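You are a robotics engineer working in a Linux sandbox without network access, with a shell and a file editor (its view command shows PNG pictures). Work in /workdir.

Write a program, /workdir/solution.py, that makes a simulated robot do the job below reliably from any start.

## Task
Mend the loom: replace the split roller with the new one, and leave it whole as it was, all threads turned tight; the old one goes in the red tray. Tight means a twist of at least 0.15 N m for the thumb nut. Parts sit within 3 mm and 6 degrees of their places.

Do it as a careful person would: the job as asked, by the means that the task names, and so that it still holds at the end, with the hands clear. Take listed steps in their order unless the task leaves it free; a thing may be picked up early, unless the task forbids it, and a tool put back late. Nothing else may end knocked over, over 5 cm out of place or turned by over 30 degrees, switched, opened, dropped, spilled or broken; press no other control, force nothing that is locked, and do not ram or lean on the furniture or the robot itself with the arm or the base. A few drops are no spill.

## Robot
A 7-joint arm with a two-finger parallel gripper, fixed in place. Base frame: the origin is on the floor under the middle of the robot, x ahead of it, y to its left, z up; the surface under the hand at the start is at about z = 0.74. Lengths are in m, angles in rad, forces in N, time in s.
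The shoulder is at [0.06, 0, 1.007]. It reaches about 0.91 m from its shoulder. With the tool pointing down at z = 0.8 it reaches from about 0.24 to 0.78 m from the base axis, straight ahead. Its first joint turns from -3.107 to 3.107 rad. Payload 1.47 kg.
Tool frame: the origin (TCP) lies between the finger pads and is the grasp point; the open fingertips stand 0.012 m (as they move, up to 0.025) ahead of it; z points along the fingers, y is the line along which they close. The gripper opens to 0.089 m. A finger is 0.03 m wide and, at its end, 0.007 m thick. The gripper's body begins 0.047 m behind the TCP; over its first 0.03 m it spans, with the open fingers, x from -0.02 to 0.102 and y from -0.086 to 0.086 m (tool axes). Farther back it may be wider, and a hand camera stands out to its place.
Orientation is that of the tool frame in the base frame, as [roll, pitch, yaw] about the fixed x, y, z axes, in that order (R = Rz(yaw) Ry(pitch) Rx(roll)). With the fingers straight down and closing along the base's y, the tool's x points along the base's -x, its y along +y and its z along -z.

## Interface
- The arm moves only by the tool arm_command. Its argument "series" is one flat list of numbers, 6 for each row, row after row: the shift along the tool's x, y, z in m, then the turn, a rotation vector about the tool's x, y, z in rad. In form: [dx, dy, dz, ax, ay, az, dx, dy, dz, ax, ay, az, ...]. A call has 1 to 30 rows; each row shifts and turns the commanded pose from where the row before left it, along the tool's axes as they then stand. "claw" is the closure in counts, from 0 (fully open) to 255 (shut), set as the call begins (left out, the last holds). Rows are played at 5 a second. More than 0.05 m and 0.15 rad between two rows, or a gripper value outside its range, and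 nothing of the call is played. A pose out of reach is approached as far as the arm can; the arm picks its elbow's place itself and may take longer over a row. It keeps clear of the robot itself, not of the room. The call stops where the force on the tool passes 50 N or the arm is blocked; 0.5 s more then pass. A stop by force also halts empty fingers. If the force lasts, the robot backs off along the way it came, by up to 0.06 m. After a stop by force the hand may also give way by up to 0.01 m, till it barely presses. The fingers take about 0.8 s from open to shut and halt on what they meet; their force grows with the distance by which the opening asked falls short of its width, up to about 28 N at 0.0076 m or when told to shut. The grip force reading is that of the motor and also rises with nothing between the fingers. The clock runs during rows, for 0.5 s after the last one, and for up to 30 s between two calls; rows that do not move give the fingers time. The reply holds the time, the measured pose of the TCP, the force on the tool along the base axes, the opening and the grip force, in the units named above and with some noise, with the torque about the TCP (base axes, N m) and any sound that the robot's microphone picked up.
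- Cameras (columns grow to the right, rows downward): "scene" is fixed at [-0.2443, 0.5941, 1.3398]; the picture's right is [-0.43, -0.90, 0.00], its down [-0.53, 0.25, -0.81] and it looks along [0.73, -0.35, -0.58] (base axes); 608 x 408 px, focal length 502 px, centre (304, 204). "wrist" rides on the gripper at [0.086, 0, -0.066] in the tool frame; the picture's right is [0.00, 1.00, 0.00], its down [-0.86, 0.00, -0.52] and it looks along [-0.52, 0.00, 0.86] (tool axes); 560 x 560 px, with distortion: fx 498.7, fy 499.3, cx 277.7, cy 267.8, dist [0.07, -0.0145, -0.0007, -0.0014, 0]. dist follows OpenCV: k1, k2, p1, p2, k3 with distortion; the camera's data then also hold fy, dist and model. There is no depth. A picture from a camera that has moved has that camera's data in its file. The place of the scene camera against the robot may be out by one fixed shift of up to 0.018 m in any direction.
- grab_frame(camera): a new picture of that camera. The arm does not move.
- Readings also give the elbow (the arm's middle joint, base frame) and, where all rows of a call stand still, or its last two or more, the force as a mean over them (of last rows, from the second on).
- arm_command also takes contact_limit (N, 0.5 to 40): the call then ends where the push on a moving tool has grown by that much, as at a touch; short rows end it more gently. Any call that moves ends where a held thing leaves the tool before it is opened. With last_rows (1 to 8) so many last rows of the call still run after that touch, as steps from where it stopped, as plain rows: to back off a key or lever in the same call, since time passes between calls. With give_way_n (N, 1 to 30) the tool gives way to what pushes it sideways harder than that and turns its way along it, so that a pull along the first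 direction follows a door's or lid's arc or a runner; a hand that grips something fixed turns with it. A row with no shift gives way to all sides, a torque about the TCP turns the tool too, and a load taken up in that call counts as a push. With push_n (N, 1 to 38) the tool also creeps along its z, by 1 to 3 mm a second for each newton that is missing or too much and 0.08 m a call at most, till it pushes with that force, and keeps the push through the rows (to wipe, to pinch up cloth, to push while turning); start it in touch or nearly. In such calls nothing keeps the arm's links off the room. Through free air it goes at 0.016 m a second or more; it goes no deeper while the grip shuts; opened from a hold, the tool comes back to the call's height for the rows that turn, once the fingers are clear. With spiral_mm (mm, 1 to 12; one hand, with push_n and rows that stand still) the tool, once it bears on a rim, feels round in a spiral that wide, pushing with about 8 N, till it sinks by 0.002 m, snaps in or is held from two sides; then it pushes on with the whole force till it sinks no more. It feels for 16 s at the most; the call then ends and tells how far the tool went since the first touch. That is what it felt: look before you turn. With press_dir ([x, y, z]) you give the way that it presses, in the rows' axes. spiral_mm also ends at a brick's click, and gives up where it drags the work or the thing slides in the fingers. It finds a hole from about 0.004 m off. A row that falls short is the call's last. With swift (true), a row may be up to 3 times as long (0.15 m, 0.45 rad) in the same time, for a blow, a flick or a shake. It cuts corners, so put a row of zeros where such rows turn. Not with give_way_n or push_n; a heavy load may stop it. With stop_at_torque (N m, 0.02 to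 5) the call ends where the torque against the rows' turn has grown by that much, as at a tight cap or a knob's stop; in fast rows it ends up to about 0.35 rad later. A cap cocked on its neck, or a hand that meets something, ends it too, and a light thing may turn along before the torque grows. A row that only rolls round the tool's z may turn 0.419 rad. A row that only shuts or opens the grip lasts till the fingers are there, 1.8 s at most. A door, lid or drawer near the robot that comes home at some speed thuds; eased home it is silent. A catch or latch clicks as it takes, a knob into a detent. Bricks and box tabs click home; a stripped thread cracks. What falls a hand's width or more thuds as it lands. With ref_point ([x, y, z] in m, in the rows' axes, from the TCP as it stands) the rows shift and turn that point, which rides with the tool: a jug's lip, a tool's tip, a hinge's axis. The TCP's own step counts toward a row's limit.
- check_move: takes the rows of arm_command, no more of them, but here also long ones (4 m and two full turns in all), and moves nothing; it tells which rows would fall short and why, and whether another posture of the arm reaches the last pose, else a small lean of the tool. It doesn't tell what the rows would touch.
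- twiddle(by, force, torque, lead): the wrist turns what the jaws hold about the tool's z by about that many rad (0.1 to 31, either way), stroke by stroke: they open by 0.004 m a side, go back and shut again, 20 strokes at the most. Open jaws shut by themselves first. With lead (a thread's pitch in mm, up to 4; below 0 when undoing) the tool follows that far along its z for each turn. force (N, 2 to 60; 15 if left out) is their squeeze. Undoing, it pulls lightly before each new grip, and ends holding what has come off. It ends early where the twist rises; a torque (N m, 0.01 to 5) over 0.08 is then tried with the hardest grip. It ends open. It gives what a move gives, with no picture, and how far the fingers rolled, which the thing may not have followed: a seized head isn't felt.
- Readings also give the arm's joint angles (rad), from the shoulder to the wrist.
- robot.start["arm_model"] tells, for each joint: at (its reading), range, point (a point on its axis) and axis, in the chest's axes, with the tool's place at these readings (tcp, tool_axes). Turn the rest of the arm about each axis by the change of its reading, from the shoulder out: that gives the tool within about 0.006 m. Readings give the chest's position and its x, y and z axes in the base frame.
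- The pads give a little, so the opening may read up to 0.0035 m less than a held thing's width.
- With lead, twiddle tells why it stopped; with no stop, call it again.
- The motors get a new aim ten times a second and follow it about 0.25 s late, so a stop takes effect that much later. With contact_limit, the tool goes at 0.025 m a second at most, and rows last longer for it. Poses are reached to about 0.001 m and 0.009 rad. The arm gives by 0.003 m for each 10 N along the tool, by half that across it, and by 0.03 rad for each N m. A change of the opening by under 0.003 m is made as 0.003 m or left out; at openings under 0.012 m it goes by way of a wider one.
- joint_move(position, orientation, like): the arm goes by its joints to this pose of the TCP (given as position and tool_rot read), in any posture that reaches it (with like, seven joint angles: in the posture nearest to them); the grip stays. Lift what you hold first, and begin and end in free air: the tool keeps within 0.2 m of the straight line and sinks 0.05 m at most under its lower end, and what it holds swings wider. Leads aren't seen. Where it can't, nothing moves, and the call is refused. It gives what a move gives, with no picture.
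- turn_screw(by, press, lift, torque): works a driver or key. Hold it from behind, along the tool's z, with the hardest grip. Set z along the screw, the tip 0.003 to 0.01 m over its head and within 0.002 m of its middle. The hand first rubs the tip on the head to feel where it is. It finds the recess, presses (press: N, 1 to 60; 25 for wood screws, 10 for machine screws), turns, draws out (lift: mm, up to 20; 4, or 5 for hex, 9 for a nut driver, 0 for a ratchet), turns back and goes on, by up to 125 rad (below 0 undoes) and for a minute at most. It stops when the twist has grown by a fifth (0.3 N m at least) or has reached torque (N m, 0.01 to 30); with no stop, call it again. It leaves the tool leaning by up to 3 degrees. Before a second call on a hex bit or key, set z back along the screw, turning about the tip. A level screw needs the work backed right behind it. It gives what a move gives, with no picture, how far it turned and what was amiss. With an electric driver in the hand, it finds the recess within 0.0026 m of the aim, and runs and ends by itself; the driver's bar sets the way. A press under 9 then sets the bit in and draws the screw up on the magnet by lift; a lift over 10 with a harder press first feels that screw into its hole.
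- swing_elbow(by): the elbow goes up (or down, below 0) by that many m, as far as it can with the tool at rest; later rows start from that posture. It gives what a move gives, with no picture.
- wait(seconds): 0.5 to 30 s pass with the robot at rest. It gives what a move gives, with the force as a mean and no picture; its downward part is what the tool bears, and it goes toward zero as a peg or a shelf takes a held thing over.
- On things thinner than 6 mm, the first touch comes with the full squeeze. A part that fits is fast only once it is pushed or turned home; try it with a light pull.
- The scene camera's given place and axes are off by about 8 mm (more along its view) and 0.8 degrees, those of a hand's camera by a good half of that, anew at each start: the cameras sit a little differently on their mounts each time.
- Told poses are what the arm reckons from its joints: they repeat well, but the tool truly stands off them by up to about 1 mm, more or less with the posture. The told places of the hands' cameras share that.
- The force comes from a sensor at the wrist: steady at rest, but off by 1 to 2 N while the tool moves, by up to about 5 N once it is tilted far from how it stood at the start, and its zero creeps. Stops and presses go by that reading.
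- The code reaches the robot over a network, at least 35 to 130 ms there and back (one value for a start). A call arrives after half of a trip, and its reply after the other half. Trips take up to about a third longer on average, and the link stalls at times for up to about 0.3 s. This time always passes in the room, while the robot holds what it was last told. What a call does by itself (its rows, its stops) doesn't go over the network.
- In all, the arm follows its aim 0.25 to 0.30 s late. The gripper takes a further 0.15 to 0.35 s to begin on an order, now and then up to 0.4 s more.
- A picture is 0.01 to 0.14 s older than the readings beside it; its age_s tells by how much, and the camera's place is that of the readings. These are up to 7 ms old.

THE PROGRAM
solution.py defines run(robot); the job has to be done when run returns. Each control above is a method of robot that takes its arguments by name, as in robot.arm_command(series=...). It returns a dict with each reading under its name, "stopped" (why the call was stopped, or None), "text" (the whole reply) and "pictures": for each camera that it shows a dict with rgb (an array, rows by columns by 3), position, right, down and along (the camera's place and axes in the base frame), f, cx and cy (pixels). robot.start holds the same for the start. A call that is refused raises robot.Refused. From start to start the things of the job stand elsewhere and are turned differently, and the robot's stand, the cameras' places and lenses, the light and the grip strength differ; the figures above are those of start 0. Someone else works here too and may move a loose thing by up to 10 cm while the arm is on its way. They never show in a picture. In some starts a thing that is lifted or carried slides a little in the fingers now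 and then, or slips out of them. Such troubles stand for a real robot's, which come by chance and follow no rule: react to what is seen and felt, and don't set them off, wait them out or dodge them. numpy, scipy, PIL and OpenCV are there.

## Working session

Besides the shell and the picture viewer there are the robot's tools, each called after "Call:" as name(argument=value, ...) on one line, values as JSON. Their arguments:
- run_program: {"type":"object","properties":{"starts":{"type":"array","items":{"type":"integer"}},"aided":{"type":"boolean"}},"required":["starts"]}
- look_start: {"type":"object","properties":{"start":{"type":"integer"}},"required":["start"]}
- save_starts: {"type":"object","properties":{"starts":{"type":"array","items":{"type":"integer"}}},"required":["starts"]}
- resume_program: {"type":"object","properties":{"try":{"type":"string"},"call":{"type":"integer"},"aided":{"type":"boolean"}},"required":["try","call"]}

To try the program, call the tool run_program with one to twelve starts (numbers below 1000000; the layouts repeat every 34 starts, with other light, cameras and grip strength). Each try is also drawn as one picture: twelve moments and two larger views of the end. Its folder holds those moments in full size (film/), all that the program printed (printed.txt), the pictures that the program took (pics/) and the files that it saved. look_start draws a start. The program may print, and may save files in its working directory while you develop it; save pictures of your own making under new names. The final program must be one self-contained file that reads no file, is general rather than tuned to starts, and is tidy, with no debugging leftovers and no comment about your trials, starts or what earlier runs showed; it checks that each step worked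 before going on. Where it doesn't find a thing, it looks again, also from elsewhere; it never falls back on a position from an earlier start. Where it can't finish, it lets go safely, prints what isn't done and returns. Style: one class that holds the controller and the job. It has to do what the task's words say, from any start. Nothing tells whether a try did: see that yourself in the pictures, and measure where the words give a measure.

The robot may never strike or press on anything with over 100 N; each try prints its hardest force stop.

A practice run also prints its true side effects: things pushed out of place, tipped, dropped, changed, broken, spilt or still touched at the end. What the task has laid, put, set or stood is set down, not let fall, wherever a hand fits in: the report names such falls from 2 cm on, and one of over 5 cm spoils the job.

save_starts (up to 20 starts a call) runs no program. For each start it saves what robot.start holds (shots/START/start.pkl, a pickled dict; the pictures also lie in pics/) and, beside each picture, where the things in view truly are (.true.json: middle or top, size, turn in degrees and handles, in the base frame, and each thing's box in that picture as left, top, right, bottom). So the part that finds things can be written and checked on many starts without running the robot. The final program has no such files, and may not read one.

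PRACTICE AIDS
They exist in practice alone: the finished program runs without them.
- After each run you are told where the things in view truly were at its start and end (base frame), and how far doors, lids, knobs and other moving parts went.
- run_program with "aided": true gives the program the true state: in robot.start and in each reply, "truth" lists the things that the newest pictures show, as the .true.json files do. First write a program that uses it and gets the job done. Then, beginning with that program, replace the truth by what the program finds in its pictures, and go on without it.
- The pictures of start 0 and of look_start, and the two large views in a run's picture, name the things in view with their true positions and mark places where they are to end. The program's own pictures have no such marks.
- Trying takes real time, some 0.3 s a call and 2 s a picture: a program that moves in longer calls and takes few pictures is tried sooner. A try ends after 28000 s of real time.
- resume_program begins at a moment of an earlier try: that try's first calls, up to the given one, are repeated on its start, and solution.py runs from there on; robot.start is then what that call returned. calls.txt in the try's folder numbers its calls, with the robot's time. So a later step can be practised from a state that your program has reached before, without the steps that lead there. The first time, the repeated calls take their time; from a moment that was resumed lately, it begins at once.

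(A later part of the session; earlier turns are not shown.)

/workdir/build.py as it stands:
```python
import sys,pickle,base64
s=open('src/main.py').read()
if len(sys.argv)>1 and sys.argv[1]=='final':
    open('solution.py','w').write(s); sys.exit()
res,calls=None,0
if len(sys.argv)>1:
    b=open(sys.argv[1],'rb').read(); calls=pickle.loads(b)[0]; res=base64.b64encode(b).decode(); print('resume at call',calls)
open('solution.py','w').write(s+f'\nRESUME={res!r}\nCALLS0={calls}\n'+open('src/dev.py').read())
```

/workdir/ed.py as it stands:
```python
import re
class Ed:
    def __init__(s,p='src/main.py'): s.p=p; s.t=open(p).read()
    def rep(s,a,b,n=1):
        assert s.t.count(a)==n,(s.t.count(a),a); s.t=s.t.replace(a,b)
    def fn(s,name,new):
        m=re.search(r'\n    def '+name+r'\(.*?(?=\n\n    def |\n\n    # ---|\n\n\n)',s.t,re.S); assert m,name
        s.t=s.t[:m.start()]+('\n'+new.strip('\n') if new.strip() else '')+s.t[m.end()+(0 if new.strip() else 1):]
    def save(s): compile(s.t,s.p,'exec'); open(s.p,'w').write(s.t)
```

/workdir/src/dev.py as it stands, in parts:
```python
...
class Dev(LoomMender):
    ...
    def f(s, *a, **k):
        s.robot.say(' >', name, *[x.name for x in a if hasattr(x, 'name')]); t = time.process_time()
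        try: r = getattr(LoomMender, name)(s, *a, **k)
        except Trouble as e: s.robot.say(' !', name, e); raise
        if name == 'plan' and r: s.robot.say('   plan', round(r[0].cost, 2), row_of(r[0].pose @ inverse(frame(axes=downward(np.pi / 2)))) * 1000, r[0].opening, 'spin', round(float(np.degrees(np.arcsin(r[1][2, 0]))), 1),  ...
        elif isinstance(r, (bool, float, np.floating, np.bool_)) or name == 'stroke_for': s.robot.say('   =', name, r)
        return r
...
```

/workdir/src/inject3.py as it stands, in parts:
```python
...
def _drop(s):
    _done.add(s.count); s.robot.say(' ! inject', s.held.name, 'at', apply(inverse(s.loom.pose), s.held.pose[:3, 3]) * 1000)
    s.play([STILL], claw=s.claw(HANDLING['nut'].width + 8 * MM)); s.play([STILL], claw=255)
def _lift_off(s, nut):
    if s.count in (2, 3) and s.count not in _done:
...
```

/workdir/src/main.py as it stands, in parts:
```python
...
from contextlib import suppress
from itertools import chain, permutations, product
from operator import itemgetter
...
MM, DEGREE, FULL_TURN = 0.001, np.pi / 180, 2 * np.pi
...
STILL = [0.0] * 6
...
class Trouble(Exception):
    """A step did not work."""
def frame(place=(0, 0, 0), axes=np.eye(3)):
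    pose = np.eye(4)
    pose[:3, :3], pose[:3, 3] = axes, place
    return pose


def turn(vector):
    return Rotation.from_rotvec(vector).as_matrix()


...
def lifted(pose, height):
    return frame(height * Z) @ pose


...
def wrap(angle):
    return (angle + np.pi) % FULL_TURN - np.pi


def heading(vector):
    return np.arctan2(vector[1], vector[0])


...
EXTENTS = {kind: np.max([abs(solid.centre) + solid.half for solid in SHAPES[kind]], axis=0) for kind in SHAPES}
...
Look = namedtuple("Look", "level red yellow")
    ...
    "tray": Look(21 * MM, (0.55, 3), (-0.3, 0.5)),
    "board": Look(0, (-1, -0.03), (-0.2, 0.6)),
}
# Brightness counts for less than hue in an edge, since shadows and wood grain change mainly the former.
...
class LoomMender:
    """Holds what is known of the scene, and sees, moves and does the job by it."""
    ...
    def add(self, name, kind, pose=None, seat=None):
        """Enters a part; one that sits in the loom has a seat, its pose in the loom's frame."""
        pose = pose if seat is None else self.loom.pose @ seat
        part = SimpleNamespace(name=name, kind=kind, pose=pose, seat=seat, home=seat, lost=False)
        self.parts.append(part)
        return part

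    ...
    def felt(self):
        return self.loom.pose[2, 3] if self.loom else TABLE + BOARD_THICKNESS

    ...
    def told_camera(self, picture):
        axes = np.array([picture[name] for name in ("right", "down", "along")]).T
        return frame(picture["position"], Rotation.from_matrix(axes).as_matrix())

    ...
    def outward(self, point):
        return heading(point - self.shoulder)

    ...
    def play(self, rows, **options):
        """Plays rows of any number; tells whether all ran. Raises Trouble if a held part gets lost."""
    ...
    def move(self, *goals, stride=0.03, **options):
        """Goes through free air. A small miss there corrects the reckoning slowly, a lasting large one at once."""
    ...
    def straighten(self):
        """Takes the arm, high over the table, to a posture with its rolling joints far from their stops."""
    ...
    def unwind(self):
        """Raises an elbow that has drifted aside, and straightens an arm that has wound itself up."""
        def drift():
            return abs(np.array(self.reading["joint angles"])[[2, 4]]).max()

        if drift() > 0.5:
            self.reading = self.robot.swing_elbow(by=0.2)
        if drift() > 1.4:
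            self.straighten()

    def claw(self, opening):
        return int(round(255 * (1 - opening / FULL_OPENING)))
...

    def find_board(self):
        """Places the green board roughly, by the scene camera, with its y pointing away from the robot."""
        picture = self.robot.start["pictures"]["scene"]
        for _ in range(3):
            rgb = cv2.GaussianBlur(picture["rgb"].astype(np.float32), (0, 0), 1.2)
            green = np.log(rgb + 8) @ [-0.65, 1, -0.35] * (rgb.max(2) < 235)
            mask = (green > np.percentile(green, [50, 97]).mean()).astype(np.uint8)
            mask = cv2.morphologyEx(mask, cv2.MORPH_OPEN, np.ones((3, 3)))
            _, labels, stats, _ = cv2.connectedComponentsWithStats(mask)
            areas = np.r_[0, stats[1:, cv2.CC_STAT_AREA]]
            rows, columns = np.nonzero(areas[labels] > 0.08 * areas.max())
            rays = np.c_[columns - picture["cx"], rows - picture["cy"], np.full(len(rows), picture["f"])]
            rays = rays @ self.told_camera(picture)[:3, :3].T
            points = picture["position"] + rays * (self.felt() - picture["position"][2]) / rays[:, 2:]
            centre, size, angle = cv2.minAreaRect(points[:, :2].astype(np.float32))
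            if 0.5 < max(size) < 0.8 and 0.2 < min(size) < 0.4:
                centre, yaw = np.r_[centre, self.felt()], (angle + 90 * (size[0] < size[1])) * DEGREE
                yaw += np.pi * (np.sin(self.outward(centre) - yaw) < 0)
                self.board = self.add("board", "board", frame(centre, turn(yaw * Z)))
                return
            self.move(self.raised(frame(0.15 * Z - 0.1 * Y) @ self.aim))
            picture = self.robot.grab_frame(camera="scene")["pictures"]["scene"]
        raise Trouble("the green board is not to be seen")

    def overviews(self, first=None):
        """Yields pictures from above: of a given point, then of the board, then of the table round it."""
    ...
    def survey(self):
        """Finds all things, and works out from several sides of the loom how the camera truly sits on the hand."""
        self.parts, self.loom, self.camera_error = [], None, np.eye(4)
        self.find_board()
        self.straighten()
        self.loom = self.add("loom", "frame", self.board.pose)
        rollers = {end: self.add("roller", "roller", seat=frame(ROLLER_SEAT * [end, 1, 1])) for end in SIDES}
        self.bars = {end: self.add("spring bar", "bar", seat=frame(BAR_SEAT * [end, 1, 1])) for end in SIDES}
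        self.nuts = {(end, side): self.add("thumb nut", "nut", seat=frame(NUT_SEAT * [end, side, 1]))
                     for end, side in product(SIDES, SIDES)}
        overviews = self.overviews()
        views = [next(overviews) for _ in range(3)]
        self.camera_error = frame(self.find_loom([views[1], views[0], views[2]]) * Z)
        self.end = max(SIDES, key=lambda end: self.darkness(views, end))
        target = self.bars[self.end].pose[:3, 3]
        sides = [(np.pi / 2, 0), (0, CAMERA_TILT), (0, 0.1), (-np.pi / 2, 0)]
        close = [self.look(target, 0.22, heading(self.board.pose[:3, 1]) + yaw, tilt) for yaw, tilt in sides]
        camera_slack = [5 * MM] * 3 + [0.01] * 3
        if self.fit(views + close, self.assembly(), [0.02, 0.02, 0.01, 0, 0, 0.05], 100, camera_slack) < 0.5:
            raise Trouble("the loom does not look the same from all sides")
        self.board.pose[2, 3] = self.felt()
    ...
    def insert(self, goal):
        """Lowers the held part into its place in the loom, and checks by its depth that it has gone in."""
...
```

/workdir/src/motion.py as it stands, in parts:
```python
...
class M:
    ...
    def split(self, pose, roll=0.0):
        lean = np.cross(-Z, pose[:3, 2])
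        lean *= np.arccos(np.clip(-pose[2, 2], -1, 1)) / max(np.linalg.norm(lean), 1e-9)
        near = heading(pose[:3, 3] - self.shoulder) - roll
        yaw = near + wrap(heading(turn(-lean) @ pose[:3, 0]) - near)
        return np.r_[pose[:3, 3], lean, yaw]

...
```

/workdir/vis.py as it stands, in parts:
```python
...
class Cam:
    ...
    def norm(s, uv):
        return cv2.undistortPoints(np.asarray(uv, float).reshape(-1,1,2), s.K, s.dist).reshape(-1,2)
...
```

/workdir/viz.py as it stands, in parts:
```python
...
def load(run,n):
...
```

```bash
cd /workdir; cat > t24.py <<'E'
import cv2,numpy as np,json,pickle,os,sys
sys.path.insert(0,'src')
from main import *
def truth(s):
    T=json.load(open(f'shots/{s}/pics/000_scene.true.json'))['things']+json.load(open(f'shots/{s}/pics/000_wrist.true.json'))['things']
    for t in T:
        if 'project board' in t['name']: return np.array(t['centre'][:2])
    for t in T:
        if t['name']=='split roller': return np.array(t['centre'][:2])+[-0.0955,0.046]
    for t in T:
        if t['name']=='scrap tray': return np.array(t.get('centre',t.get('top'))[:2])+[-0.205,0.163]
def starts(): return sorted(map(int,os.listdir('shots')))
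def find(picture,limit):
    rgb = cv2.GaussianBlur(picture["rgb"].astype(np.float32), (0, 0), 1.2)
    rows,columns=np.indices(rgb.shape[:2])
    R=np.array([picture[n] for n in ("right","down","along")]).T
    rays=np.stack([columns-picture['cx'],rows-picture['cy'],np.full(rows.shape,picture['f'])],-1)@R.T
    pts=picture['position']+rays*(0.752-picture['position'][2])/np.minimum(rays[...,2:],-1e-6)
    near=np.linalg.norm(pts[...,:2],axis=-1)<limit
    green = np.log(rgb + 8) @ [-0.65, 1, -0.35] * (rgb.max(2) < 235)*near
    mask = (green > np.percentile(green, [50, 97]).mean()).astype(np.uint8)
    mask = cv2.morphologyEx(mask, cv2.MORPH_OPEN, np.ones((3, 3)))
    _, labels, stats, _ = cv2.connectedComponentsWithStats(mask)
    areas = np.r_[0, stats[1:, cv2.CC_STAT_AREA]]
    keep=areas[labels] > 0.08 * areas.max()
    centre, size, angle = cv2.minAreaRect(pts[keep][:, :2].astype(np.float32))
    return np.array(centre),sorted(size),(angle+90*(size[0]<size[1])+45+90)%180-90,keep
if __name__=='__main__':
  for limit in (1e12,1.1):
    E=[]
    for s in starts():
        st=pickle.load(open(f'shots/{s}/start.pkl','rb')); p=st['pictures']['scene']
        c,size,a,keep=find(p,limit); t=truth(s)
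        e=(c-t)@turn(-np.pi/4*Z)[:2,:2]*1000 if t is not None else np.array([np.nan]*2)
        ok=0.5<size[1]<0.8 and 0.2<size[0]<0.4
        E.append(np.r_[abs(e),abs(a)])
        if not ok or not abs(e).max()<30 or abs(a)>4: print(s,'ok' if ok else 'REJECT',e.round(),np.round(size,3),round(a,1),round(keep.mean(),3),np.round(p['position'],2))
    print(limit,np.nanpercentile(E,[50,90,99],axis=0).round(1))
E
python t24.py
```

```text
2 ok [ -2. -40.] [0.279 0.653] 0.7 0.089 [0.39 0.2  1.72]
5 ok [-35.  -0.] [0.283 0.66 ] 0.2 0.123 [0.28 0.24 1.73]
12 ok [-42.  -8.] [0.282 0.562] 0.9 0.096 [-0.01  0.43  1.5 ]
174 REJECT [6.06409853e+10 1.58543358e+11] [3.19718080e+07 3.37980896e+08] 74.5 0.065 [-0.6   0.24  1.26]
1002 ok [53. 10.] [0.284 0.603] -0.9 0.072 [0.26 0.15 1.73]
1003 REJECT [-15. 797.] [0.659 1.863] -89.8 0.074 [-0.38  0.39  1.77]
1008 ok [35. 20.] [0.29  0.677] -0.4 0.065 [0.21 0.32 1.72]
1025 ok [ 43. -11.] [0.285 0.577] 0.4 0.085 [0.32 0.18 1.73]
1029 ok [45. 24.] [0.286 0.569] -0.7 0.089 [0.3  0.08 1.7 ]
1030 ok [ 30. -16.] [0.284 0.579] -0.1 0.081 [0.33 0.09 1.69]
1034 ok [-71. -23.] [0.288 0.544] 0.1 0.065 [-0.06  0.23  2.  ]
1040 ok [59. 22.] [0.29  0.581] 1.5 0.085 [0.29 0.16 1.75]
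1041 ok [37. -1.] [0.28  0.528] -0.3 0.074 [0.2  0.14 1.74]
1042 ok [-36.  -1.] [0.283 0.651] 0.7 0.07 [-0.11  0.64  1.51]
1043 ok [32.  6.] [0.284 0.663] -0.5 0.072 [0.43 0.11 1.71]
1055 ok [-8. 35.] [0.289 0.632] 1.2 0.059 [0.03 0.26 2.05]
1064 ok [37. 10.] [0.285 0.576] 0.7 0.059 [0.26 0.04 2.03]
1072 ok [-33.   8.] [0.292 0.587] -0.2 0.095 [0.09 0.43 1.69]
1080 ok [-37.  10.] [0.284 0.657] 0.9 0.072 [-0.4   0.5   1.73]
1083 ok [  9. -30.] [0.285 0.673] 0.4 0.098 [ 0.65 -0.19  1.59]
1090 ok [  1. -31.] [0.286 0.669] 1.2 0.06 [0.28 0.41 1.73]
1109 ok [ 5. 32.] [0.287 0.67 ] -0.4 0.059 [0.18 0.33 1.77]
1115 ok [  7. -37.] [0.289 0.677] -0.4 0.093 [0.07 0.37 1.71]
1119 ok [45.  3.] [0.285 0.591] -0.7 0.059 [ 0.51 -0.11  1.99]
1132 ok [-39.   7.] [0.286 0.594] 0.1 0.096 [0.2  0.27 1.71]
1141 ok [-23.  34.] [0.287 0.662] 0.5 0.063 [0.24 0.04 2.08]
1000000000000.0 [[ 9.3  9.8  0.4]
 [28.6 23.2  0.9]
 [59.9 93.4  6.8]]
2 ok [ -2. -40.] [0.279 0.653] 0.7 0.089 [0.39 0.2  1.72]
5 ok [-35.  -0.] [0.283 0.66 ] 0.2 0.123 [0.28 0.24 1.73]
12 ok [-42.  -8.] [0.281 0.562] 0.9 0.096 [-0.01  0.43  1.5 ]
1002 ok [53. 10.] [0.284 0.603] -0.9 0.072 [0.26 0.15 1.73]
1008 ok [35. 20.] [0.289 0.677] -0.4 0.065 [0.21 0.32 1.72]
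1025 ok [ 43. -11.] [0.285 0.577] 0.4 0.085 [0.32 0.18 1.73]
1029 ok [45. 24.] [0.286 0.569] -0.7 0.089 [0.3  0.08 1.7 ]
1030 ok [ 30. -16.] [0.284 0.579] -0.1 0.081 [0.33 0.09 1.69]
1034 ok [-71. -23.] [0.288 0.544] 0.2 0.065 [-0.06  0.23  2.  ]
1040 ok [59. 22.] [0.29  0.581] 1.5 0.085 [0.29 0.16 1.75]
1041 ok [37. -1.] [0.28  0.528] -0.3 0.074 [0.2  0.14 1.74]
1042 ok [-36.  -1.] [0.283 0.651] 0.8 0.071 [-0.11  0.64  1.51]
1043 ok [32.  6.] [0.284 0.663] -0.5 0.072 [0.43 0.11 1.71]
1055 ok [-8. 35.] [0.289 0.632] 1.2 0.059 [0.03 0.26 2.05]
1061 ok [-35.   0.] [0.284 0.587] 0.3 0.108 [-0.16  0.42  1.49]
1064 ok [37. 10.] [0.285 0.576] 0.7 0.059 [0.26 0.04 2.03]
1072 ok [-33.   8.] [0.292 0.587] -0.2 0.094 [0.09 0.43 1.69]
1080 ok [-37.  10.] [0.284 0.656] 0.9 0.071 [-0.4   0.5   1.73]
1083 ok [  9. -30.] [0.285 0.673] 0.4 0.097 [ 0.65 -0.19  1.59]
1090 ok [  1. -31.] [0.286 0.669] 1.2 0.06 [0.28 0.41 1.73]
1109 ok [ 5. 31.] [0.286 0.67 ] -0.4 0.059 [0.18 0.33 1.77]
1115 ok [  7. -37.] [0.289 0.677] -0.4 0.093 [0.07 0.37 1.71]
1119 ok [45.  3.] [0.285 0.591] -0.7 0.059 [ 0.51 -0.11  1.99]
1130 ok [ 77. -10.] [0.282 0.523] -0.4 0.054 [0.48 0.1  1.77]
1132 ok [-39.   7.] [0.286 0.594] 0.1 0.096 [0.2  0.27 1.71]
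1141 ok [-23.  35.] [0.287 0.663] 0.7 0.063 [0.24 0.04 2.08]
1.1 [[ 9.3  9.6  0.4]
 [28.6 22.7  0.9]
 [59.9 35.6  1.5]]
```

```bash
cd /workdir; grep -n 'LOOKS\["board"\]\|"board"' src/main.py; cat > e50.py <<'E'
from ed import Ed
e=Ed()
e.fn('find_board','''    def ground_points(self, picture):
        """For each pixel, the point at the felt's height that it looks toward; a level look leads far away."""
        rows, columns = np.indices(picture["rgb"].shape[:2])
        rays = np.stack([columns - picture["cx"], rows - picture["cy"], np.full(rows.shape, picture["f"])], -1)
        rays = rays @ self.told_camera(picture)[:3, :3].T
        return picture["position"] + rays * (self.felt() - picture["position"][2]) / np.minimum(rays[..., 2:], -1)

    def felt_points(self, pictures):
        """The points near the robot at which one camera's pictures show green felt."""
        rgb = cv2.GaussianBlur(np.hstack([picture["rgb"] for picture in pictures]).astype(np.float32), (0, 0), 1.2)
        points = np.hstack([self.ground_points(picture)[..., :2] for picture in pictures])
        usable = (np.linalg.norm(points, axis=-1) < 1.1) & (rgb.max(2) < 235)
        green = np.log(rgb + 8) @ [-0.65, 1, -0.35] * usable
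        mask = usable & (green > np.percentile(green, [40, 97]).mean())
        mask = cv2.morphologyEx(mask.astype(np.uint8), cv2.MORPH_OPEN, np.ones((3, 3)))
        _, labels, stats, _ = cv2.connectedComponentsWithStats(mask)
        areas = np.r_[0, stats[1:, cv2.CC_STAT_AREA]]
        return points[areas[labels] > 0.08 * areas.max()]

    def place_board(self, pictures):
        """Lays the board, with its y away from the robot, on the felt in the pictures; tells whether all of it shows."""
        points = self.felt_points(pictures)
        if not len(points):
            return False
        centre, size, angle = cv2.minAreaRect(points.astype(np.float32))
        centre, yaw = np.r_[centre, self.felt()], (angle + 90 * (size[0] < size[1])) * DEGREE
        whole = np.allclose(sorted(size), 2 * EXTENTS["board"][[1, 0]], rtol=0, atol=0.07)
        if not whole:
            yaw = self.outward(centre) - np.pi / 2
        yaw += np.pi * (np.sin(self.outward(centre) - yaw) < 0)
        self.board.pose = frame(centre, turn(yaw * Z))
        return whole

    def find_board(self):
        """Places the board roughly, by the scene camera or else from above, beginning ahead of the hand."""
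        self.board = self.add("board", "board")
        if self.place_board([self.robot.start["pictures"]["scene"]]):
            return
        ahead = turn((self.outward(self.aim[:3, 3]) - np.pi / 2) * Z)
        self.board.pose = frame(np.r_[self.shoulder[:2], self.felt()] + 0.52 * ahead[:, 1], ahead)
        for _ in range(3):
            if self.place_board([view.lens for view in islice(self.overviews(), 3)]):
                return
        raise Trouble("the green board is not to be seen")
''')
e.rep("from itertools import chain, permutations, product","from itertools import chain, islice, permutations, product")
e.rep('''        self.find_board()
        self.straighten()
''','''        self.straighten()
        self.find_board()
''')
e.rep('''        overviews = self.overviews()
        views = [next(overviews) for _ in range(3)]
''','''        views = list(islice(self.overviews(), 3))
''')
e.rep('''    "board": Look(0, (-1, -0.03), (-0.2, 0.6)),
''','')
e.save()
E
python e50.py; awk 'length>120' src/main.py; cat > t25.py <<'E'
import sys,glob,os,json,pickle,numpy as np
sys.path.insert(0,'src')
from main import *
from t24 import truth,starts
from PIL import Image
def mender(st):
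    m=LoomMender(SimpleNamespace(start=st)); m.board=m.add('board','board'); return m
def err(m,t): 
    return (m.board.pose[:2,3]-t)@turn(-np.pi/4*Z)[:2,:2]*1000, wrap(heading(m.board.pose[:3,0])+np.pi/4)/DEGREE
E=[];rej=[];A=[]
for s in starts():
    st=pickle.load(open(f'shots/{s}/start.pkl','rb')); m=mender(st); t=truth(s)
    ok=m.place_board([st['pictures']['scene']])
    if t is None: continue
    A.append([wrap(m.outward(np.r_[t,0])-m.outward(st['position']))/DEGREE,np.linalg.norm(t-m.shoulder[:2])])
    if ok: e,a=err(m,t); E.append(np.r_[abs(e),abs(a)])
    else: rej.append(s)
print('scene',len(E),np.percentile(E,[50,90,100],axis=0).round(1),'rejected',rej); print('ahead',np.percentile(A,[0,5,50,95,100],axis=0).round(2))
E=[]
for run in sorted(glob.glob('runs/*_start*')):
    n=int(os.path.basename(run)[:3]); s=int(run.split('start')[1])
    if n<30 or not open(run+'/calls.txt').read().split('\n')[1].endswith('joint_move'): continue
    fs=sorted(glob.glob(run+'/pics/*_wrist.png'),key=lambda f:int(os.path.basename(f).split('_')[0]))[1:4]
    if len(fs)<3 or int(os.path.basename(fs[0]).split('_')[0])>12: continue
    P=[dict(json.load(open(f[:-3]+'json')),rgb=np.array(Image.open(f).convert('RGB'))) for f in fs]
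    ok=m.place_board(P); e,a=err(m,truth(s%34)); E.append(np.r_[abs(e),abs(a)])
    if not ok or abs(e).max()>20: print(run,ok,e.round(),round(a,1),sorted(cv2.minAreaRect(m.felt_points(P).astype(np.float32))[1]))
print('wrist',len(E),np.percentile(E,[50,90,100],axis=0).round(1))
E
python t25.py
```

```text
236:    "board": [block((-340, 340), (-150, 150), (-12, 0)), block((-334, 334), (-144, 144), (-1, 0))],
250:    "board": Look(0, (-1, -0.03), (-0.2, 0.6)),
381:            spacing = {"nut": 1.5, "board": 8}.get(part.kind, 3) * MM
805:                self.board = self.add("board", "board", frame(centre, turn(yaw * Z)))
        """Lays the board, with its y away from the robot, on the felt in the pictures; tells whether all of it shows."""
scene 181 [[ 8.5  9.6  0.4]
 [20.5 22.5  0.9]
 [36.9 40.4  1.7]] rejected [12, 1002, 1025, 1029, 1030, 1034, 1040, 1041, 1061, 1064, 1072, 1119, 1132]
ahead [[-53.18   0.46]
 [-46.68   0.46]
 [ -8.8    0.56]
 [ 43.62   0.61]
 [ 51.36   0.62]]
runs/041_start151 False [64. -2.] -4.3 [0.2958315908908844, 0.7902755737304688]
runs/041_start152 False [57. -3.] -4.4 [0.2994619607925415, 0.7801251411437988]
runs/043_start203 False [-79.   4.] 5.7 [0.29711660742759705, 0.8242232799530029]
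runs/043_start205 False [-76.  -2.] 5.0 [0.2896687388420105, 0.8223341703414917]
runs/043_start206 False [-74.   4.] 8.9 [0.29606303572654724, 0.8187140822410583]
runs/050_start159 False [62.  2.] -4.0 [0.301748126745224, 0.7836841940879822]
runs/050_start160 False [78. -1.] -10.7 [0.2929481565952301, 0.820497989654541]
runs/051_start168 False [-59.  -1.] -2.2 [0.285333514213562, 0.7751891613006592]
runs/051_start169 False [-72.   5.] 4.9 [0.3027001917362213, 0.8108199238777161]
runs/054_start212 False [-74.   3.] -0.3 [0.2870423495769501, 0.8166208267211914]
runs/054_start218 False [-75.   4.] 10.8 [0.2886282205581665, 0.8220105767250061]
runs/055_start222 False [-25.  -5.] 9.2 [0.29718658328056335, 0.9305827021598816]
runs/055_start227 False [-2.  3.] 2.5 [0.28904157876968384, 0.9350196719169617]
runs/055_start229 False [-71.   4.] 4.9 [0.3025262653827667, 0.8114755153656006]
runs/055_start230 False [60.  1.] -3.8 [0.29658323526382446, 0.7762275338172913]
runs/058_start172 False [-89.  -5.] 10.4 [0.29076868295669556, 0.8482323288917542]
runs/058_start176 False [-63.  -6.] 3.4 [0.2877764403820038, 0.7766260504722595]
wrist 62 [[ 2.7  2.7  0.2]
 [73.5  5.3  5. ]
 [89.   8.4 10.8]]
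```

```bash
cd /workdir; cat > t26.py <<'E'
import sys,glob,os,json,pickle,numpy as np
sys.path.insert(0,'src')
from main import *
from PIL import Image
st=pickle.load(open('shots/0/start.pkl','rb')); m=LoomMender(SimpleNamespace(start=st))
rows=[]
for run in sys.argv[1:]:
    fs=sorted(glob.glob('runs/'+run+'/pics/*_wrist.png'),key=lambda f:int(os.path.basename(f).split('_')[0]))[1:4]
    P=[dict(json.load(open(f[:-3]+'json')),rgb=np.array(Image.open(f).convert('RGB'))) for f in fs]
    pts=m.felt_points(P); allp=np.hstack([m.ground_points(p)[...,:2] for p in P])
    keep=np.isin(allp[...,0]+1j*allp[...,1],pts[:,0]+1j*pts[:,1])
    o=np.hstack([p['rgb'] for p in P]); o[keep]=o[keep]//2+np.uint8([127,0,127]); rows.append(o)
im=Image.fromarray(np.vstack(rows)); im.resize((im.width*2//3,im.height*2//3)).save('o.png')
E
python t26.py 055_start222 054_start212 && echo ok
```

```text
ok
```

View /workdir/o.png

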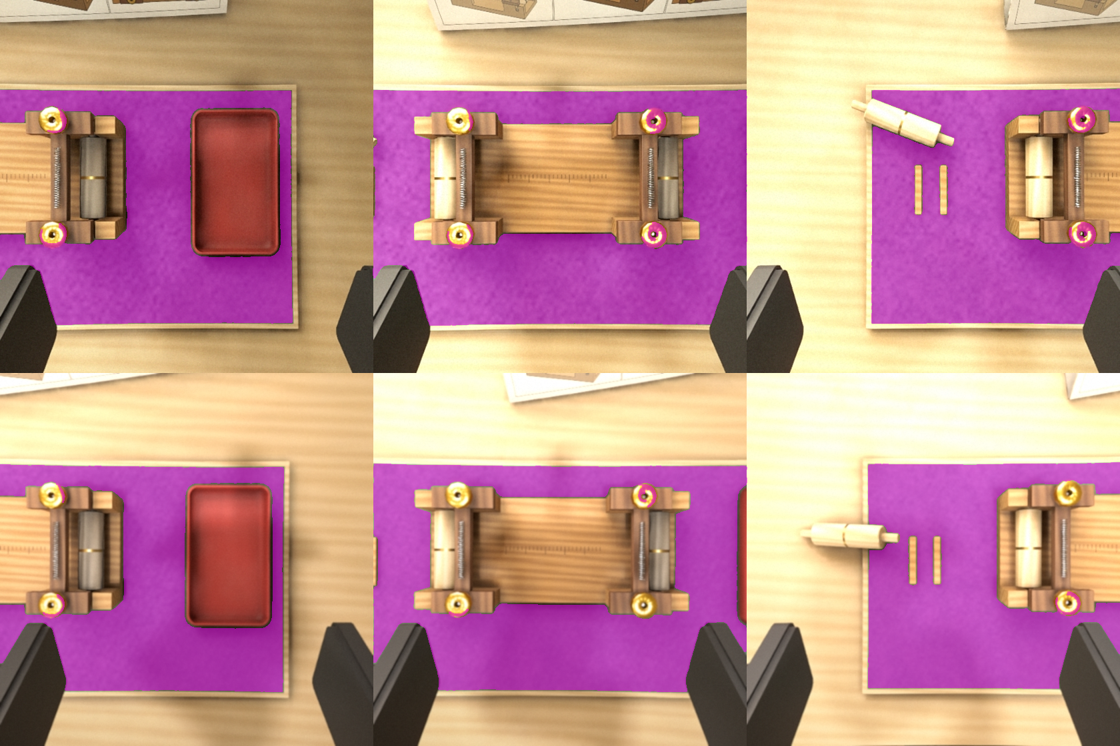

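```bash
cd /workdir; cat > e51.py <<'E'
from ed import Ed
e=Ed()
e.rep('''        rgb = cv2.GaussianBlur(np.hstack([picture["rgb"] for picture in pictures]).astype(np.float32), (0, 0), 1.2)
''','''        rgb = np.hstack([cv2.GaussianBlur(picture["rgb"].astype(np.float32), (0, 0), 1.2) for picture in pictures])
''')
e.rep('''"""Lays the board, with its y away from the robot, on the felt in the pictures; tells whether all of it shows."""''',
      '''"""Lays the board, its y away from the robot, on the felt in the pictures; tells whether all of it shows."""''')
e.fn('find_board','''    def find_board(self):
        """Places the board roughly; where the scene camera does not show all of it, the hand looks from above."""
        ahead = turn((self.outward(self.aim[:3, 3]) - np.pi / 2) * Z)
        self.board = self.add("board", "board", frame(self.felt() * Z + 0.6 * ahead[:, 1], ahead))
        pictures = [self.robot.start["pictures"]["scene"]]
        for _ in range(4):
            if self.place_board(pictures):
                return
            pictures = [view.lens for view in islice(self.overviews(), 3)]
        raise Trouble("the green board is not to be seen")
''')
e.save()
E
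python e51.py; awk 'length>120' src/main.py; python t25.py; python - <<'E'
import re
s=open('/workdir/src/inject3.py').read()
s=s.replace("""s.play([STILL], claw=255)
""","""s.move(lifted(s.aim, 20 * MM)); s.play([STILL], claw=255); s.held.lost = True; s.held = None; raise Trouble('injected')
""")
open('/workdir/src/inject3.py','w').write(s)
E
cat src/inject3.py | head -8
```

```text
scene 181 [[ 8.5  9.6  0.4]
 [20.5 22.5  0.9]
 [36.9 40.4  1.7]] rejected [12, 1002, 1025, 1029, 1030, 1034, 1040, 1041, 1061, 1064, 1072, 1119, 1132]
ahead [[-53.18   0.46]
 [-46.68   0.46]
 [ -8.8    0.56]
 [ 43.62   0.61]
 [ 51.36   0.62]]
wrist 62 [[2.4 2.7 0.1]
 [6.1 5.5 0.4]
 [8.  8.4 0.6]]

# fault injection (development only): open the fingers while a nut is right over its stud
_done = set()
def _drop(s):
    _done.add(s.count); s.robot.say(' ! inject', s.held.name, 'at', apply(inverse(s.loom.pose), s.held.pose[:3, 3]) * 1000)
    s.play([STILL], claw=s.claw(HANDLING['nut'].width + 8 * MM)); s.move(lifted(s.aim, 20 * MM)); s.play([STILL], claw=255); s.held.lost = True; s.held = None; raise Trouble('injected')
def _lift_off(s, nut):
    if s.count in (2, 3) and s.count not in _done:
```

```bash
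cd /workdir; cat > e52.py <<'E'
from ed import Ed
e=Ed()
e.rep('''        pictures = [self.robot.start["pictures"]["scene"]]
        for _ in range(4):
            if self.place_board(pictures):
                return
            pictures = [view.lens for view in islice(self.overviews(), 3)]
''','''        if self.place_board([self.robot.start["pictures"]["scene"]]):
            return
        for _ in range(3):
            if self.place_board([view.lens for view in islice(self.overviews(), 3)]):
                return
''')
e.save()
E
python e52.py; python build.py; cat src/inject3.py >> solution.py; python -c "import solution"
```

```text
(no output)
```

Call:
run_program(starts=[174,176,1003,1034,1041,1132], aided=true)

```text
start 174: the program ran to its end; ended at 858 s after 493 calls; force stops 0; side effects: none; picture: runs/067_start174/film.png
truly, at the start (base frame, m): roller middle [0.435, 0.463, 0.793], turned 45.0 degrees; spring bar middle [0.453, 0.445, 0.823], turned -45.0 degrees; roller middle [0.386, 0.552, 0.766], turned 92.0 degrees; spring bar middle [0.586, 0.312, 0.823], turned -45.0 degrees; thumb nut middle [0.414, 0.406, 0.834], turned -45.0 degrees; thumb nut middle [0.492, 0.484, 0.834], turned -45.0 degrees; thumb nut middle [0.547, 0.273, 0.834], turned -45.0 degrees; thumb nut middle [0.625, 0.351, 0.834], turned -45.0 degrees; split roller middle [0.605, 0.293, 0.793], turned 45.0 degrees; scrap tray top [0.714, 0.177, 0.756], turned -45.0 degrees; loom frame middle [0.52, 0.378, 0.793], turned -45.0 degrees; green project board middle [0.509, 0.339, 0.748], turned -45.0 degrees
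truly, at the end (base frame, m): roller middle [0.436, 0.46, 0.793], turned 44.0 degrees; spring bar middle [0.453, 0.441, 0.823], turned -46.0 degrees; roller middle [0.601, 0.286, 0.793], turned 44.0 degrees; spring bar middle [0.584, 0.305, 0.823], turned -46.0 degrees; thumb nut middle [0.414, 0.403, 0.834], turned -68.0 degrees; thumb nut middle [0.493, 0.479, 0.834], turned -66.0 degrees; thumb nut middle [0.544, 0.268, 0.834], turned 39.0 degrees; thumb nut middle [0.623, 0.344, 0.834], turned 41.0 degrees; split roller middle [0.714, 0.175, 0.77], turned 45.0 degrees; scrap tray top [0.714, 0.177, 0.756], turned -45.0 degrees; loom frame middle [0.518, 0.373, 0.793], turned -46.0 degrees; green project board middle [0.509, 0.339, 0.748], turned -45.0 degrees; red tray middle [0.714, 0.177, 0.763], turned -45.0 degrees; leaflet middle [0.836, 0.514, 0.873], turned -30.0 degrees
Trying again: the thumb nut slipped out of the fingers.
Trying again: the thumb nut slipped out of the fingers.
Trying again: the thumb nut slipped out of the fingers.
A thumb nut is tight at 0.31 N m.
Trying again: the thumb nut slipped out of the fingers.
A thumb nut is tight at 0.29 N m.
A thumb nut is tight at 0.27 N m.
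A thumb nut is tight at 0.30 N m.
The loom is mended.

start 176: the program ran to its end; ended at 1563 s after 740 calls; force stops 0; side effects: none; picture: runs/067_start176/film.png
truly, at the start (base frame, m): roller middle [0.435, 0.534, 0.793], turned 45.0 degrees; spring bar middle [0.453, 0.515, 0.823], turned -45.0 degrees; roller middle [0.284, 0.622, 0.766], turned 23.0 degrees; spring bar middle [0.586, 0.383, 0.823], turned -45.0 degrees; thumb nut middle [0.414, 0.477, 0.834], turned -45.0 degrees; thumb nut middle [0.492, 0.554, 0.834], turned -45.0 degrees; thumb nut middle [0.547, 0.344, 0.834], turned -45.0 degrees; thumb nut middle [0.625, 0.421, 0.834], turned -45.0 degrees; split roller middle [0.605, 0.364, 0.793], turned 45.0 degrees; scrap tray top [0.714, 0.247, 0.756], turned -45.0 degrees; red tray middle [0.714, 0.247, 0.763], turned -45.0 degrees; green project board middle [0.509, 0.41, 0.748], turned -45.0 degrees
truly, at the end (base frame, m): roller middle [0.436, 0.534, 0.793], turned 46.0 degrees; spring bar middle [0.455, 0.516, 0.823], turned -44.0 degrees; roller middle [0.609, 0.368, 0.793], turned 46.0 degrees; spring bar middle [0.59, 0.386, 0.823], turned -44.0 degrees; thumb nut middle [0.416, 0.477, 0.834], turned -66.0 degrees; thumb nut middle [0.493, 0.556, 0.834], turned -66.0 degrees; thumb nut middle [0.551, 0.346, 0.834], turned 118.0 degrees; thumb nut middle [0.628, 0.425, 0.834], turned -172.0 degrees; split roller middle [0.715, 0.249, 0.77], turned 45.0 degrees; scrap tray top [0.714, 0.248, 0.756], turned -45.0 degrees; loom frame middle [0.522, 0.451, 0.793], turned -44.0 degrees; green project board middle [0.509, 0.41, 0.748], turned -45.0 degrees; red tray middle [0.714, 0.248, 0.763],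 turned -45.0 degrees; leaflet middle [0.786, 0.615, 0.873], turned -39.0 degrees
Trying again: the thumb nut slipped out of the fingers.
Trying again: the thumb nut slipped out of the fingers.
Trying again: the thumb nut slipped out of the fingers.
Trying again: the thumb nut slipped out of the fingers.
A thumb nut is tight at 0.32 N m.
Trying again: the thumb nut slipped out of the fingers.
Trying again: the thumb nut slipped out of the fingers.
Trying again: the thumb nut slipped out of the fingers.
Trying again: the thumb nut slipped out of the fingers.
A thumb nut is tight at 0.28 N m.
A thumb nut is tight at 0.33 N m.
A thumb nut is tight at 0.32 N m.
The loom is mended.

start 1003: the program ran to its end; ended at 812 s after 467 calls; force stops 0; side effects: none; picture: runs/067_start1003/film.png
truly, at the start (base frame, m): roller middle [0.399, 0.569, 0.793], turned 45.0 degrees; spring bar middle [0.418, 0.551, 0.823], turned -45.0 degrees; roller middle [0.299, 0.701, 0.766], turned -174.0 degrees; spring bar middle [0.551, 0.418, 0.823], turned -45.0 degrees; thumb nut middle [0.379, 0.512, 0.834], turned -45.0 degrees; thumb nut middle [0.457, 0.59, 0.834], turned -45.0 degrees; thumb nut middle [0.512, 0.379, 0.834], turned -45.0 degrees; thumb nut middle [0.59, 0.457, 0.834], turned -45.0 degrees; split roller middle [0.569, 0.4, 0.793], turned 45.0 degrees; scrap tray top [0.679, 0.283, 0.756], turned -45.0 degrees; red tray middle [0.679, 0.283, 0.763], turned -45.0 degrees
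truly, at the end (base frame, m): roller middle [0.398, 0.569, 0.793], turned 44.0 degrees; spring bar middle [0.416, 0.55, 0.823], turned -46.0 degrees; roller middle [0.566, 0.397, 0.793], turned -136.0 degrees; spring bar middle [0.548, 0.415, 0.823], turned -46.0 degrees; thumb nut middle [0.377, 0.511, 0.834], turned -68.0 degrees; thumb nut middle [0.455, 0.588, 0.834], turned -69.0 degrees; thumb nut middle [0.509, 0.377, 0.834], turned 177.0 degrees; thumb nut middle [0.587, 0.454, 0.834], turned 178.0 degrees; split roller middle [0.678, 0.281, 0.77], turned 45.0 degrees; scrap tray top [0.679, 0.283, 0.756], turned -45.0 degrees; loom frame middle [0.482, 0.483, 0.793], turned -46.0 degrees; green project board middle [0.474, 0.446, 0.748], turned -45.0 degrees; red tray middle [0.679, 0.283, 0.763], turned -45.0 degrees; leaflet middle [0.724, 0.675, 0.873], turned -34.0 degrees
Trying again: the thumb nut slipped out of the fingers.
Trying again: the thumb nut slipped out of the fingers.
Trying again: the thumb nut slipped out of the fingers.
A thumb nut is tight at 0.28 N m.
Trying again: the thumb nut slipped out of the fingers.
A thumb nut is tight at 0.27 N m.
A thumb nut is tight at 0.34 N m.
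A thumb nut is tight at 0.33 N m.
The loom is mended.

start 1034: the program ran to its end; ended at 1007 s after 566 calls; force stops 0; side effects: none; picture: runs/067_start1034/film.png
truly, at the start (base frame, m): roller middle [0.329, 0.499, 0.793], turned 45.0 degrees; spring bar middle [0.347, 0.48, 0.823], turned -45.0 degrees; roller middle [0.174, 0.467, 0.766], turned 69.0 degrees; spring bar middle [0.48, 0.347, 0.823], turned -45.0 degrees; thumb nut middle [0.308, 0.441, 0.834], turned -45.0 degrees; thumb nut middle [0.386, 0.519, 0.834], turned -45.0 degrees; thumb nut middle [0.441, 0.308, 0.834], turned -45.0 degrees; thumb nut middle [0.519, 0.386, 0.834], turned -45.0 degrees; split roller middle [0.498, 0.329, 0.793], turned 45.0 degrees; scrap tray top [0.608, 0.212, 0.756], turned -45.0 degrees; loom frame middle [0.414, 0.414, 0.793], turned -45.0 degrees; green project board middle [0.403, 0.375, 0.748], turned -45.0 degrees; red tray middle [0.608, 0.212, 0.763], turned -45.0 degrees; leaflet middle [0.581, 0.624, 0.873], turned -35.0 degrees
truly, at the end (base frame, m): roller middle [0.333, 0.494, 0.793], turned 45.0 degrees; spring bar middle [0.352, 0.475, 0.823], turned -45.0 degrees; roller middle [0.504, 0.324, 0.793], turned 45.0 degrees; spring bar middle [0.486, 0.342, 0.823], turned -45.0 degrees; thumb nut middle [0.313, 0.436, 0.834], turned -66.0 degrees; thumb nut middle [0.39, 0.514, 0.834], turned -66.0 degrees; thumb nut middle [0.446, 0.303, 0.834], turned 167.0 degrees; thumb nut middle [0.524, 0.381, 0.834], turned 36.0 degrees; split roller middle [0.609, 0.211, 0.77], turned 45.0 degrees; scrap tray top [0.609, 0.212, 0.756], turned -45.0 degrees; loom frame middle [0.418, 0.409, 0.793], turned -45.0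 degrees; green project board middle [0.403, 0.375, 0.748], turned -45.0 degrees; red tray middle [0.609, 0.212, 0.763], turned -45.0 degrees; leaflet middle [0.581, 0.624, 0.873], turned -35.0 degrees
Trying again: the thumb nut slipped out of the fingers.
Trying again: the thumb nut slipped out of the fingers.
Trying again: the new roller is not where it was.
Trying again: the thumb nut slipped out of the fingers.
A thumb nut is tight at 0.29 N m.
Trying again: the thumb nut slipped out of the fingers.
A thumb nut is tight at 0.32 N m.
A thumb nut is tight at 0.27 N m.
A thumb nut is tight at 0.29 N m.
The loom is mended.

start 1041: the program ran to its end; ended at 943 s after 557 calls; force stops 0; side effects: none; picture: runs/067_start1041/film.png
truly, at the start (base frame, m): roller middle [0.258, 0.499, 0.793], turned 45.0 degrees; spring bar middle [0.277, 0.48, 0.823], turned -45.0 degrees; roller middle [0.094, 0.537, 0.766], turned -29.0 degrees; spring bar middle [0.409, 0.347, 0.823], turned -45.0 degrees; thumb nut middle [0.238, 0.441, 0.834], turned -45.0 degrees; thumb nut middle [0.315, 0.519, 0.834], turned -45.0 degrees; thumb nut middle [0.371, 0.308, 0.834], turned -45.0 degrees; thumb nut middle [0.448, 0.386, 0.834], turned -45.0 degrees; split roller middle [0.428, 0.329, 0.793], turned 45.0 degrees; scrap tray top [0.537, 0.212, 0.756], turned -45.0 degrees; loom frame middle [0.343, 0.414, 0.793], turned -45.0 degrees; green project board middle [0.332, 0.375, 0.748], turned -45.0 degrees
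truly, at the end (base frame, m): roller middle [0.257, 0.496, 0.793], turned 44.0 degrees; spring bar middle [0.275, 0.477, 0.823], turned -46.0 degrees; roller middle [0.422, 0.321, 0.793], turned -136.0 degrees; spring bar middle [0.405, 0.34, 0.823], turned -46.0 degrees; thumb nut middle [0.236, 0.439, 0.834], turned -68.0 degrees; thumb nut middle [0.315, 0.515, 0.834], turned -69.0 degrees; thumb nut middle [0.366, 0.303, 0.834], turned 47.0 degrees; thumb nut middle [0.445, 0.379, 0.834], turned 43.0 degrees; split roller middle [0.536, 0.211, 0.77], turned 45.0 degrees; scrap tray top [0.537, 0.212, 0.756], turned -45.0 degrees; loom frame middle [0.34, 0.409, 0.793], turned -46.0 degrees; green project board middle [0.332, 0.375, 0.748], turned -45.0 degrees; red tray middle [0.537, 0.212, 0.763], turned -45.0 degrees; leaflet middle [0.665, 0.524, 0.873], turned -55.0 degrees
Trying again: the thumb nut slipped out of the fingers.
Trying again: the thumb nut slipped out of the fingers.
Trying again: the fingers did not close on the new roller.
Trying again: the thumb nut slipped out of the fingers.
A thumb nut is tight at 0.29 N m.
Trying again: the thumb nut slipped out of the fingers.
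A thumb nut is tight at 0.27 N m.
A thumb nut is tight at 0.28 N m.
A thumb nut is tight at 0.30 N m.
The loom is mended.

start 1132: the program ran to its end; ended at 894 s after 529 calls; force stops 0; side effects: none; picture: runs/067_start1132/film.png
truly, at the start (base frame, m): roller middle [0.328, 0.499, 0.793], turned 45.0 degrees; spring bar middle [0.347, 0.48, 0.823], turned -45.0 degrees; roller middle [0.299, 0.614, 0.766], turned 23.0 degrees; spring bar middle [0.48, 0.347, 0.823], turned -45.0 degrees; thumb nut middle [0.308, 0.441, 0.834], turned -45.0 degrees; thumb nut middle [0.386, 0.519, 0.834], turned -45.0 degrees; thumb nut middle [0.441, 0.308, 0.834], turned -45.0 degrees; thumb nut middle [0.519, 0.386, 0.834], turned -45.0 degrees; split roller middle [0.498, 0.329, 0.793], turned 45.0 degrees; scrap tray top [0.608, 0.212, 0.756], turned -45.0 degrees; loom frame middle [0.414, 0.414, 0.793], turned -45.0 degrees; green project board middle [0.403, 0.375, 0.748], turned -45.0 degrees; red tray middle [0.608, 0.212, 0.763], turned -45.0 degrees
truly, at the end (base frame, m): roller middle [0.327, 0.496, 0.793], turned 44.0 degrees; spring bar middle [0.345, 0.477, 0.823], turned -46.0 degrees; roller middle [0.493, 0.322, 0.793], turned -136.0 degrees; spring bar middle [0.476, 0.341, 0.823], turned -46.0 degrees; thumb nut middle [0.305, 0.439, 0.834], turned -67.0 degrees; thumb nut middle [0.384, 0.515, 0.834], turned -68.0 degrees; thumb nut middle [0.436, 0.304, 0.834], turned 164.0 degrees; thumb nut middle [0.515, 0.38, 0.834], turned 159.0 degrees; split roller middle [0.607, 0.211, 0.77], turned 45.0 degrees; scrap tray top [0.608, 0.212, 0.756], turned -45.0 degrees; loom frame middle [0.41, 0.41, 0.793], turned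 -46.0 degrees; green project board middle [0.403, 0.375, 0.748], turned -45.0 degrees; red tray middle [0.608, 0.212, 0.763], turned -45.0 degrees; leaflet middle [0.662, 0.557, 0.873], turned -44.0 degrees
Trying again: the thumb nut slipped out of the fingers.
Trying again: the thumb nut slipped out of the fingers.
Trying again: the thumb nut slipped out of the fingers.
A thumb nut is tight at 0.29 N m.
Trying again: the thumb nut slipped out of the fingers.
A thumb nut is tight at 0.26 N m.
A thumb nut is tight at 0.26 N m.
A thumb nut is tight at 0.26 N m.
The loom is mended.
```

```bash
cd /workdir && cp src/main.py src/main_v11.py; awk 'length>120' src/main.py; cat build.py; python build.py final; wc -l solution.py; grep -n -i -E "truth|open\(|pickle|inject|trial|start [0-9]" solution.py
```

```text
import sys,pickle,base64
s=open('src/main.py').read()
if len(sys.argv)>1 and sys.argv[1]=='final':
    open('solution.py','w').write(s); sys.exit()
res,calls=None,0
if len(sys.argv)>1:
    b=open(sys.argv[1],'rb').read(); calls=pickle.loads(b)[0]; res=base64.b64encode(b).decode(); print('resume at call',calls)
open('solution.py','w').write(s+f'\nRESUME={res!r}\nCALLS0={calls}\n'+open('src/dev.py').read())
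1568 solution.py
```

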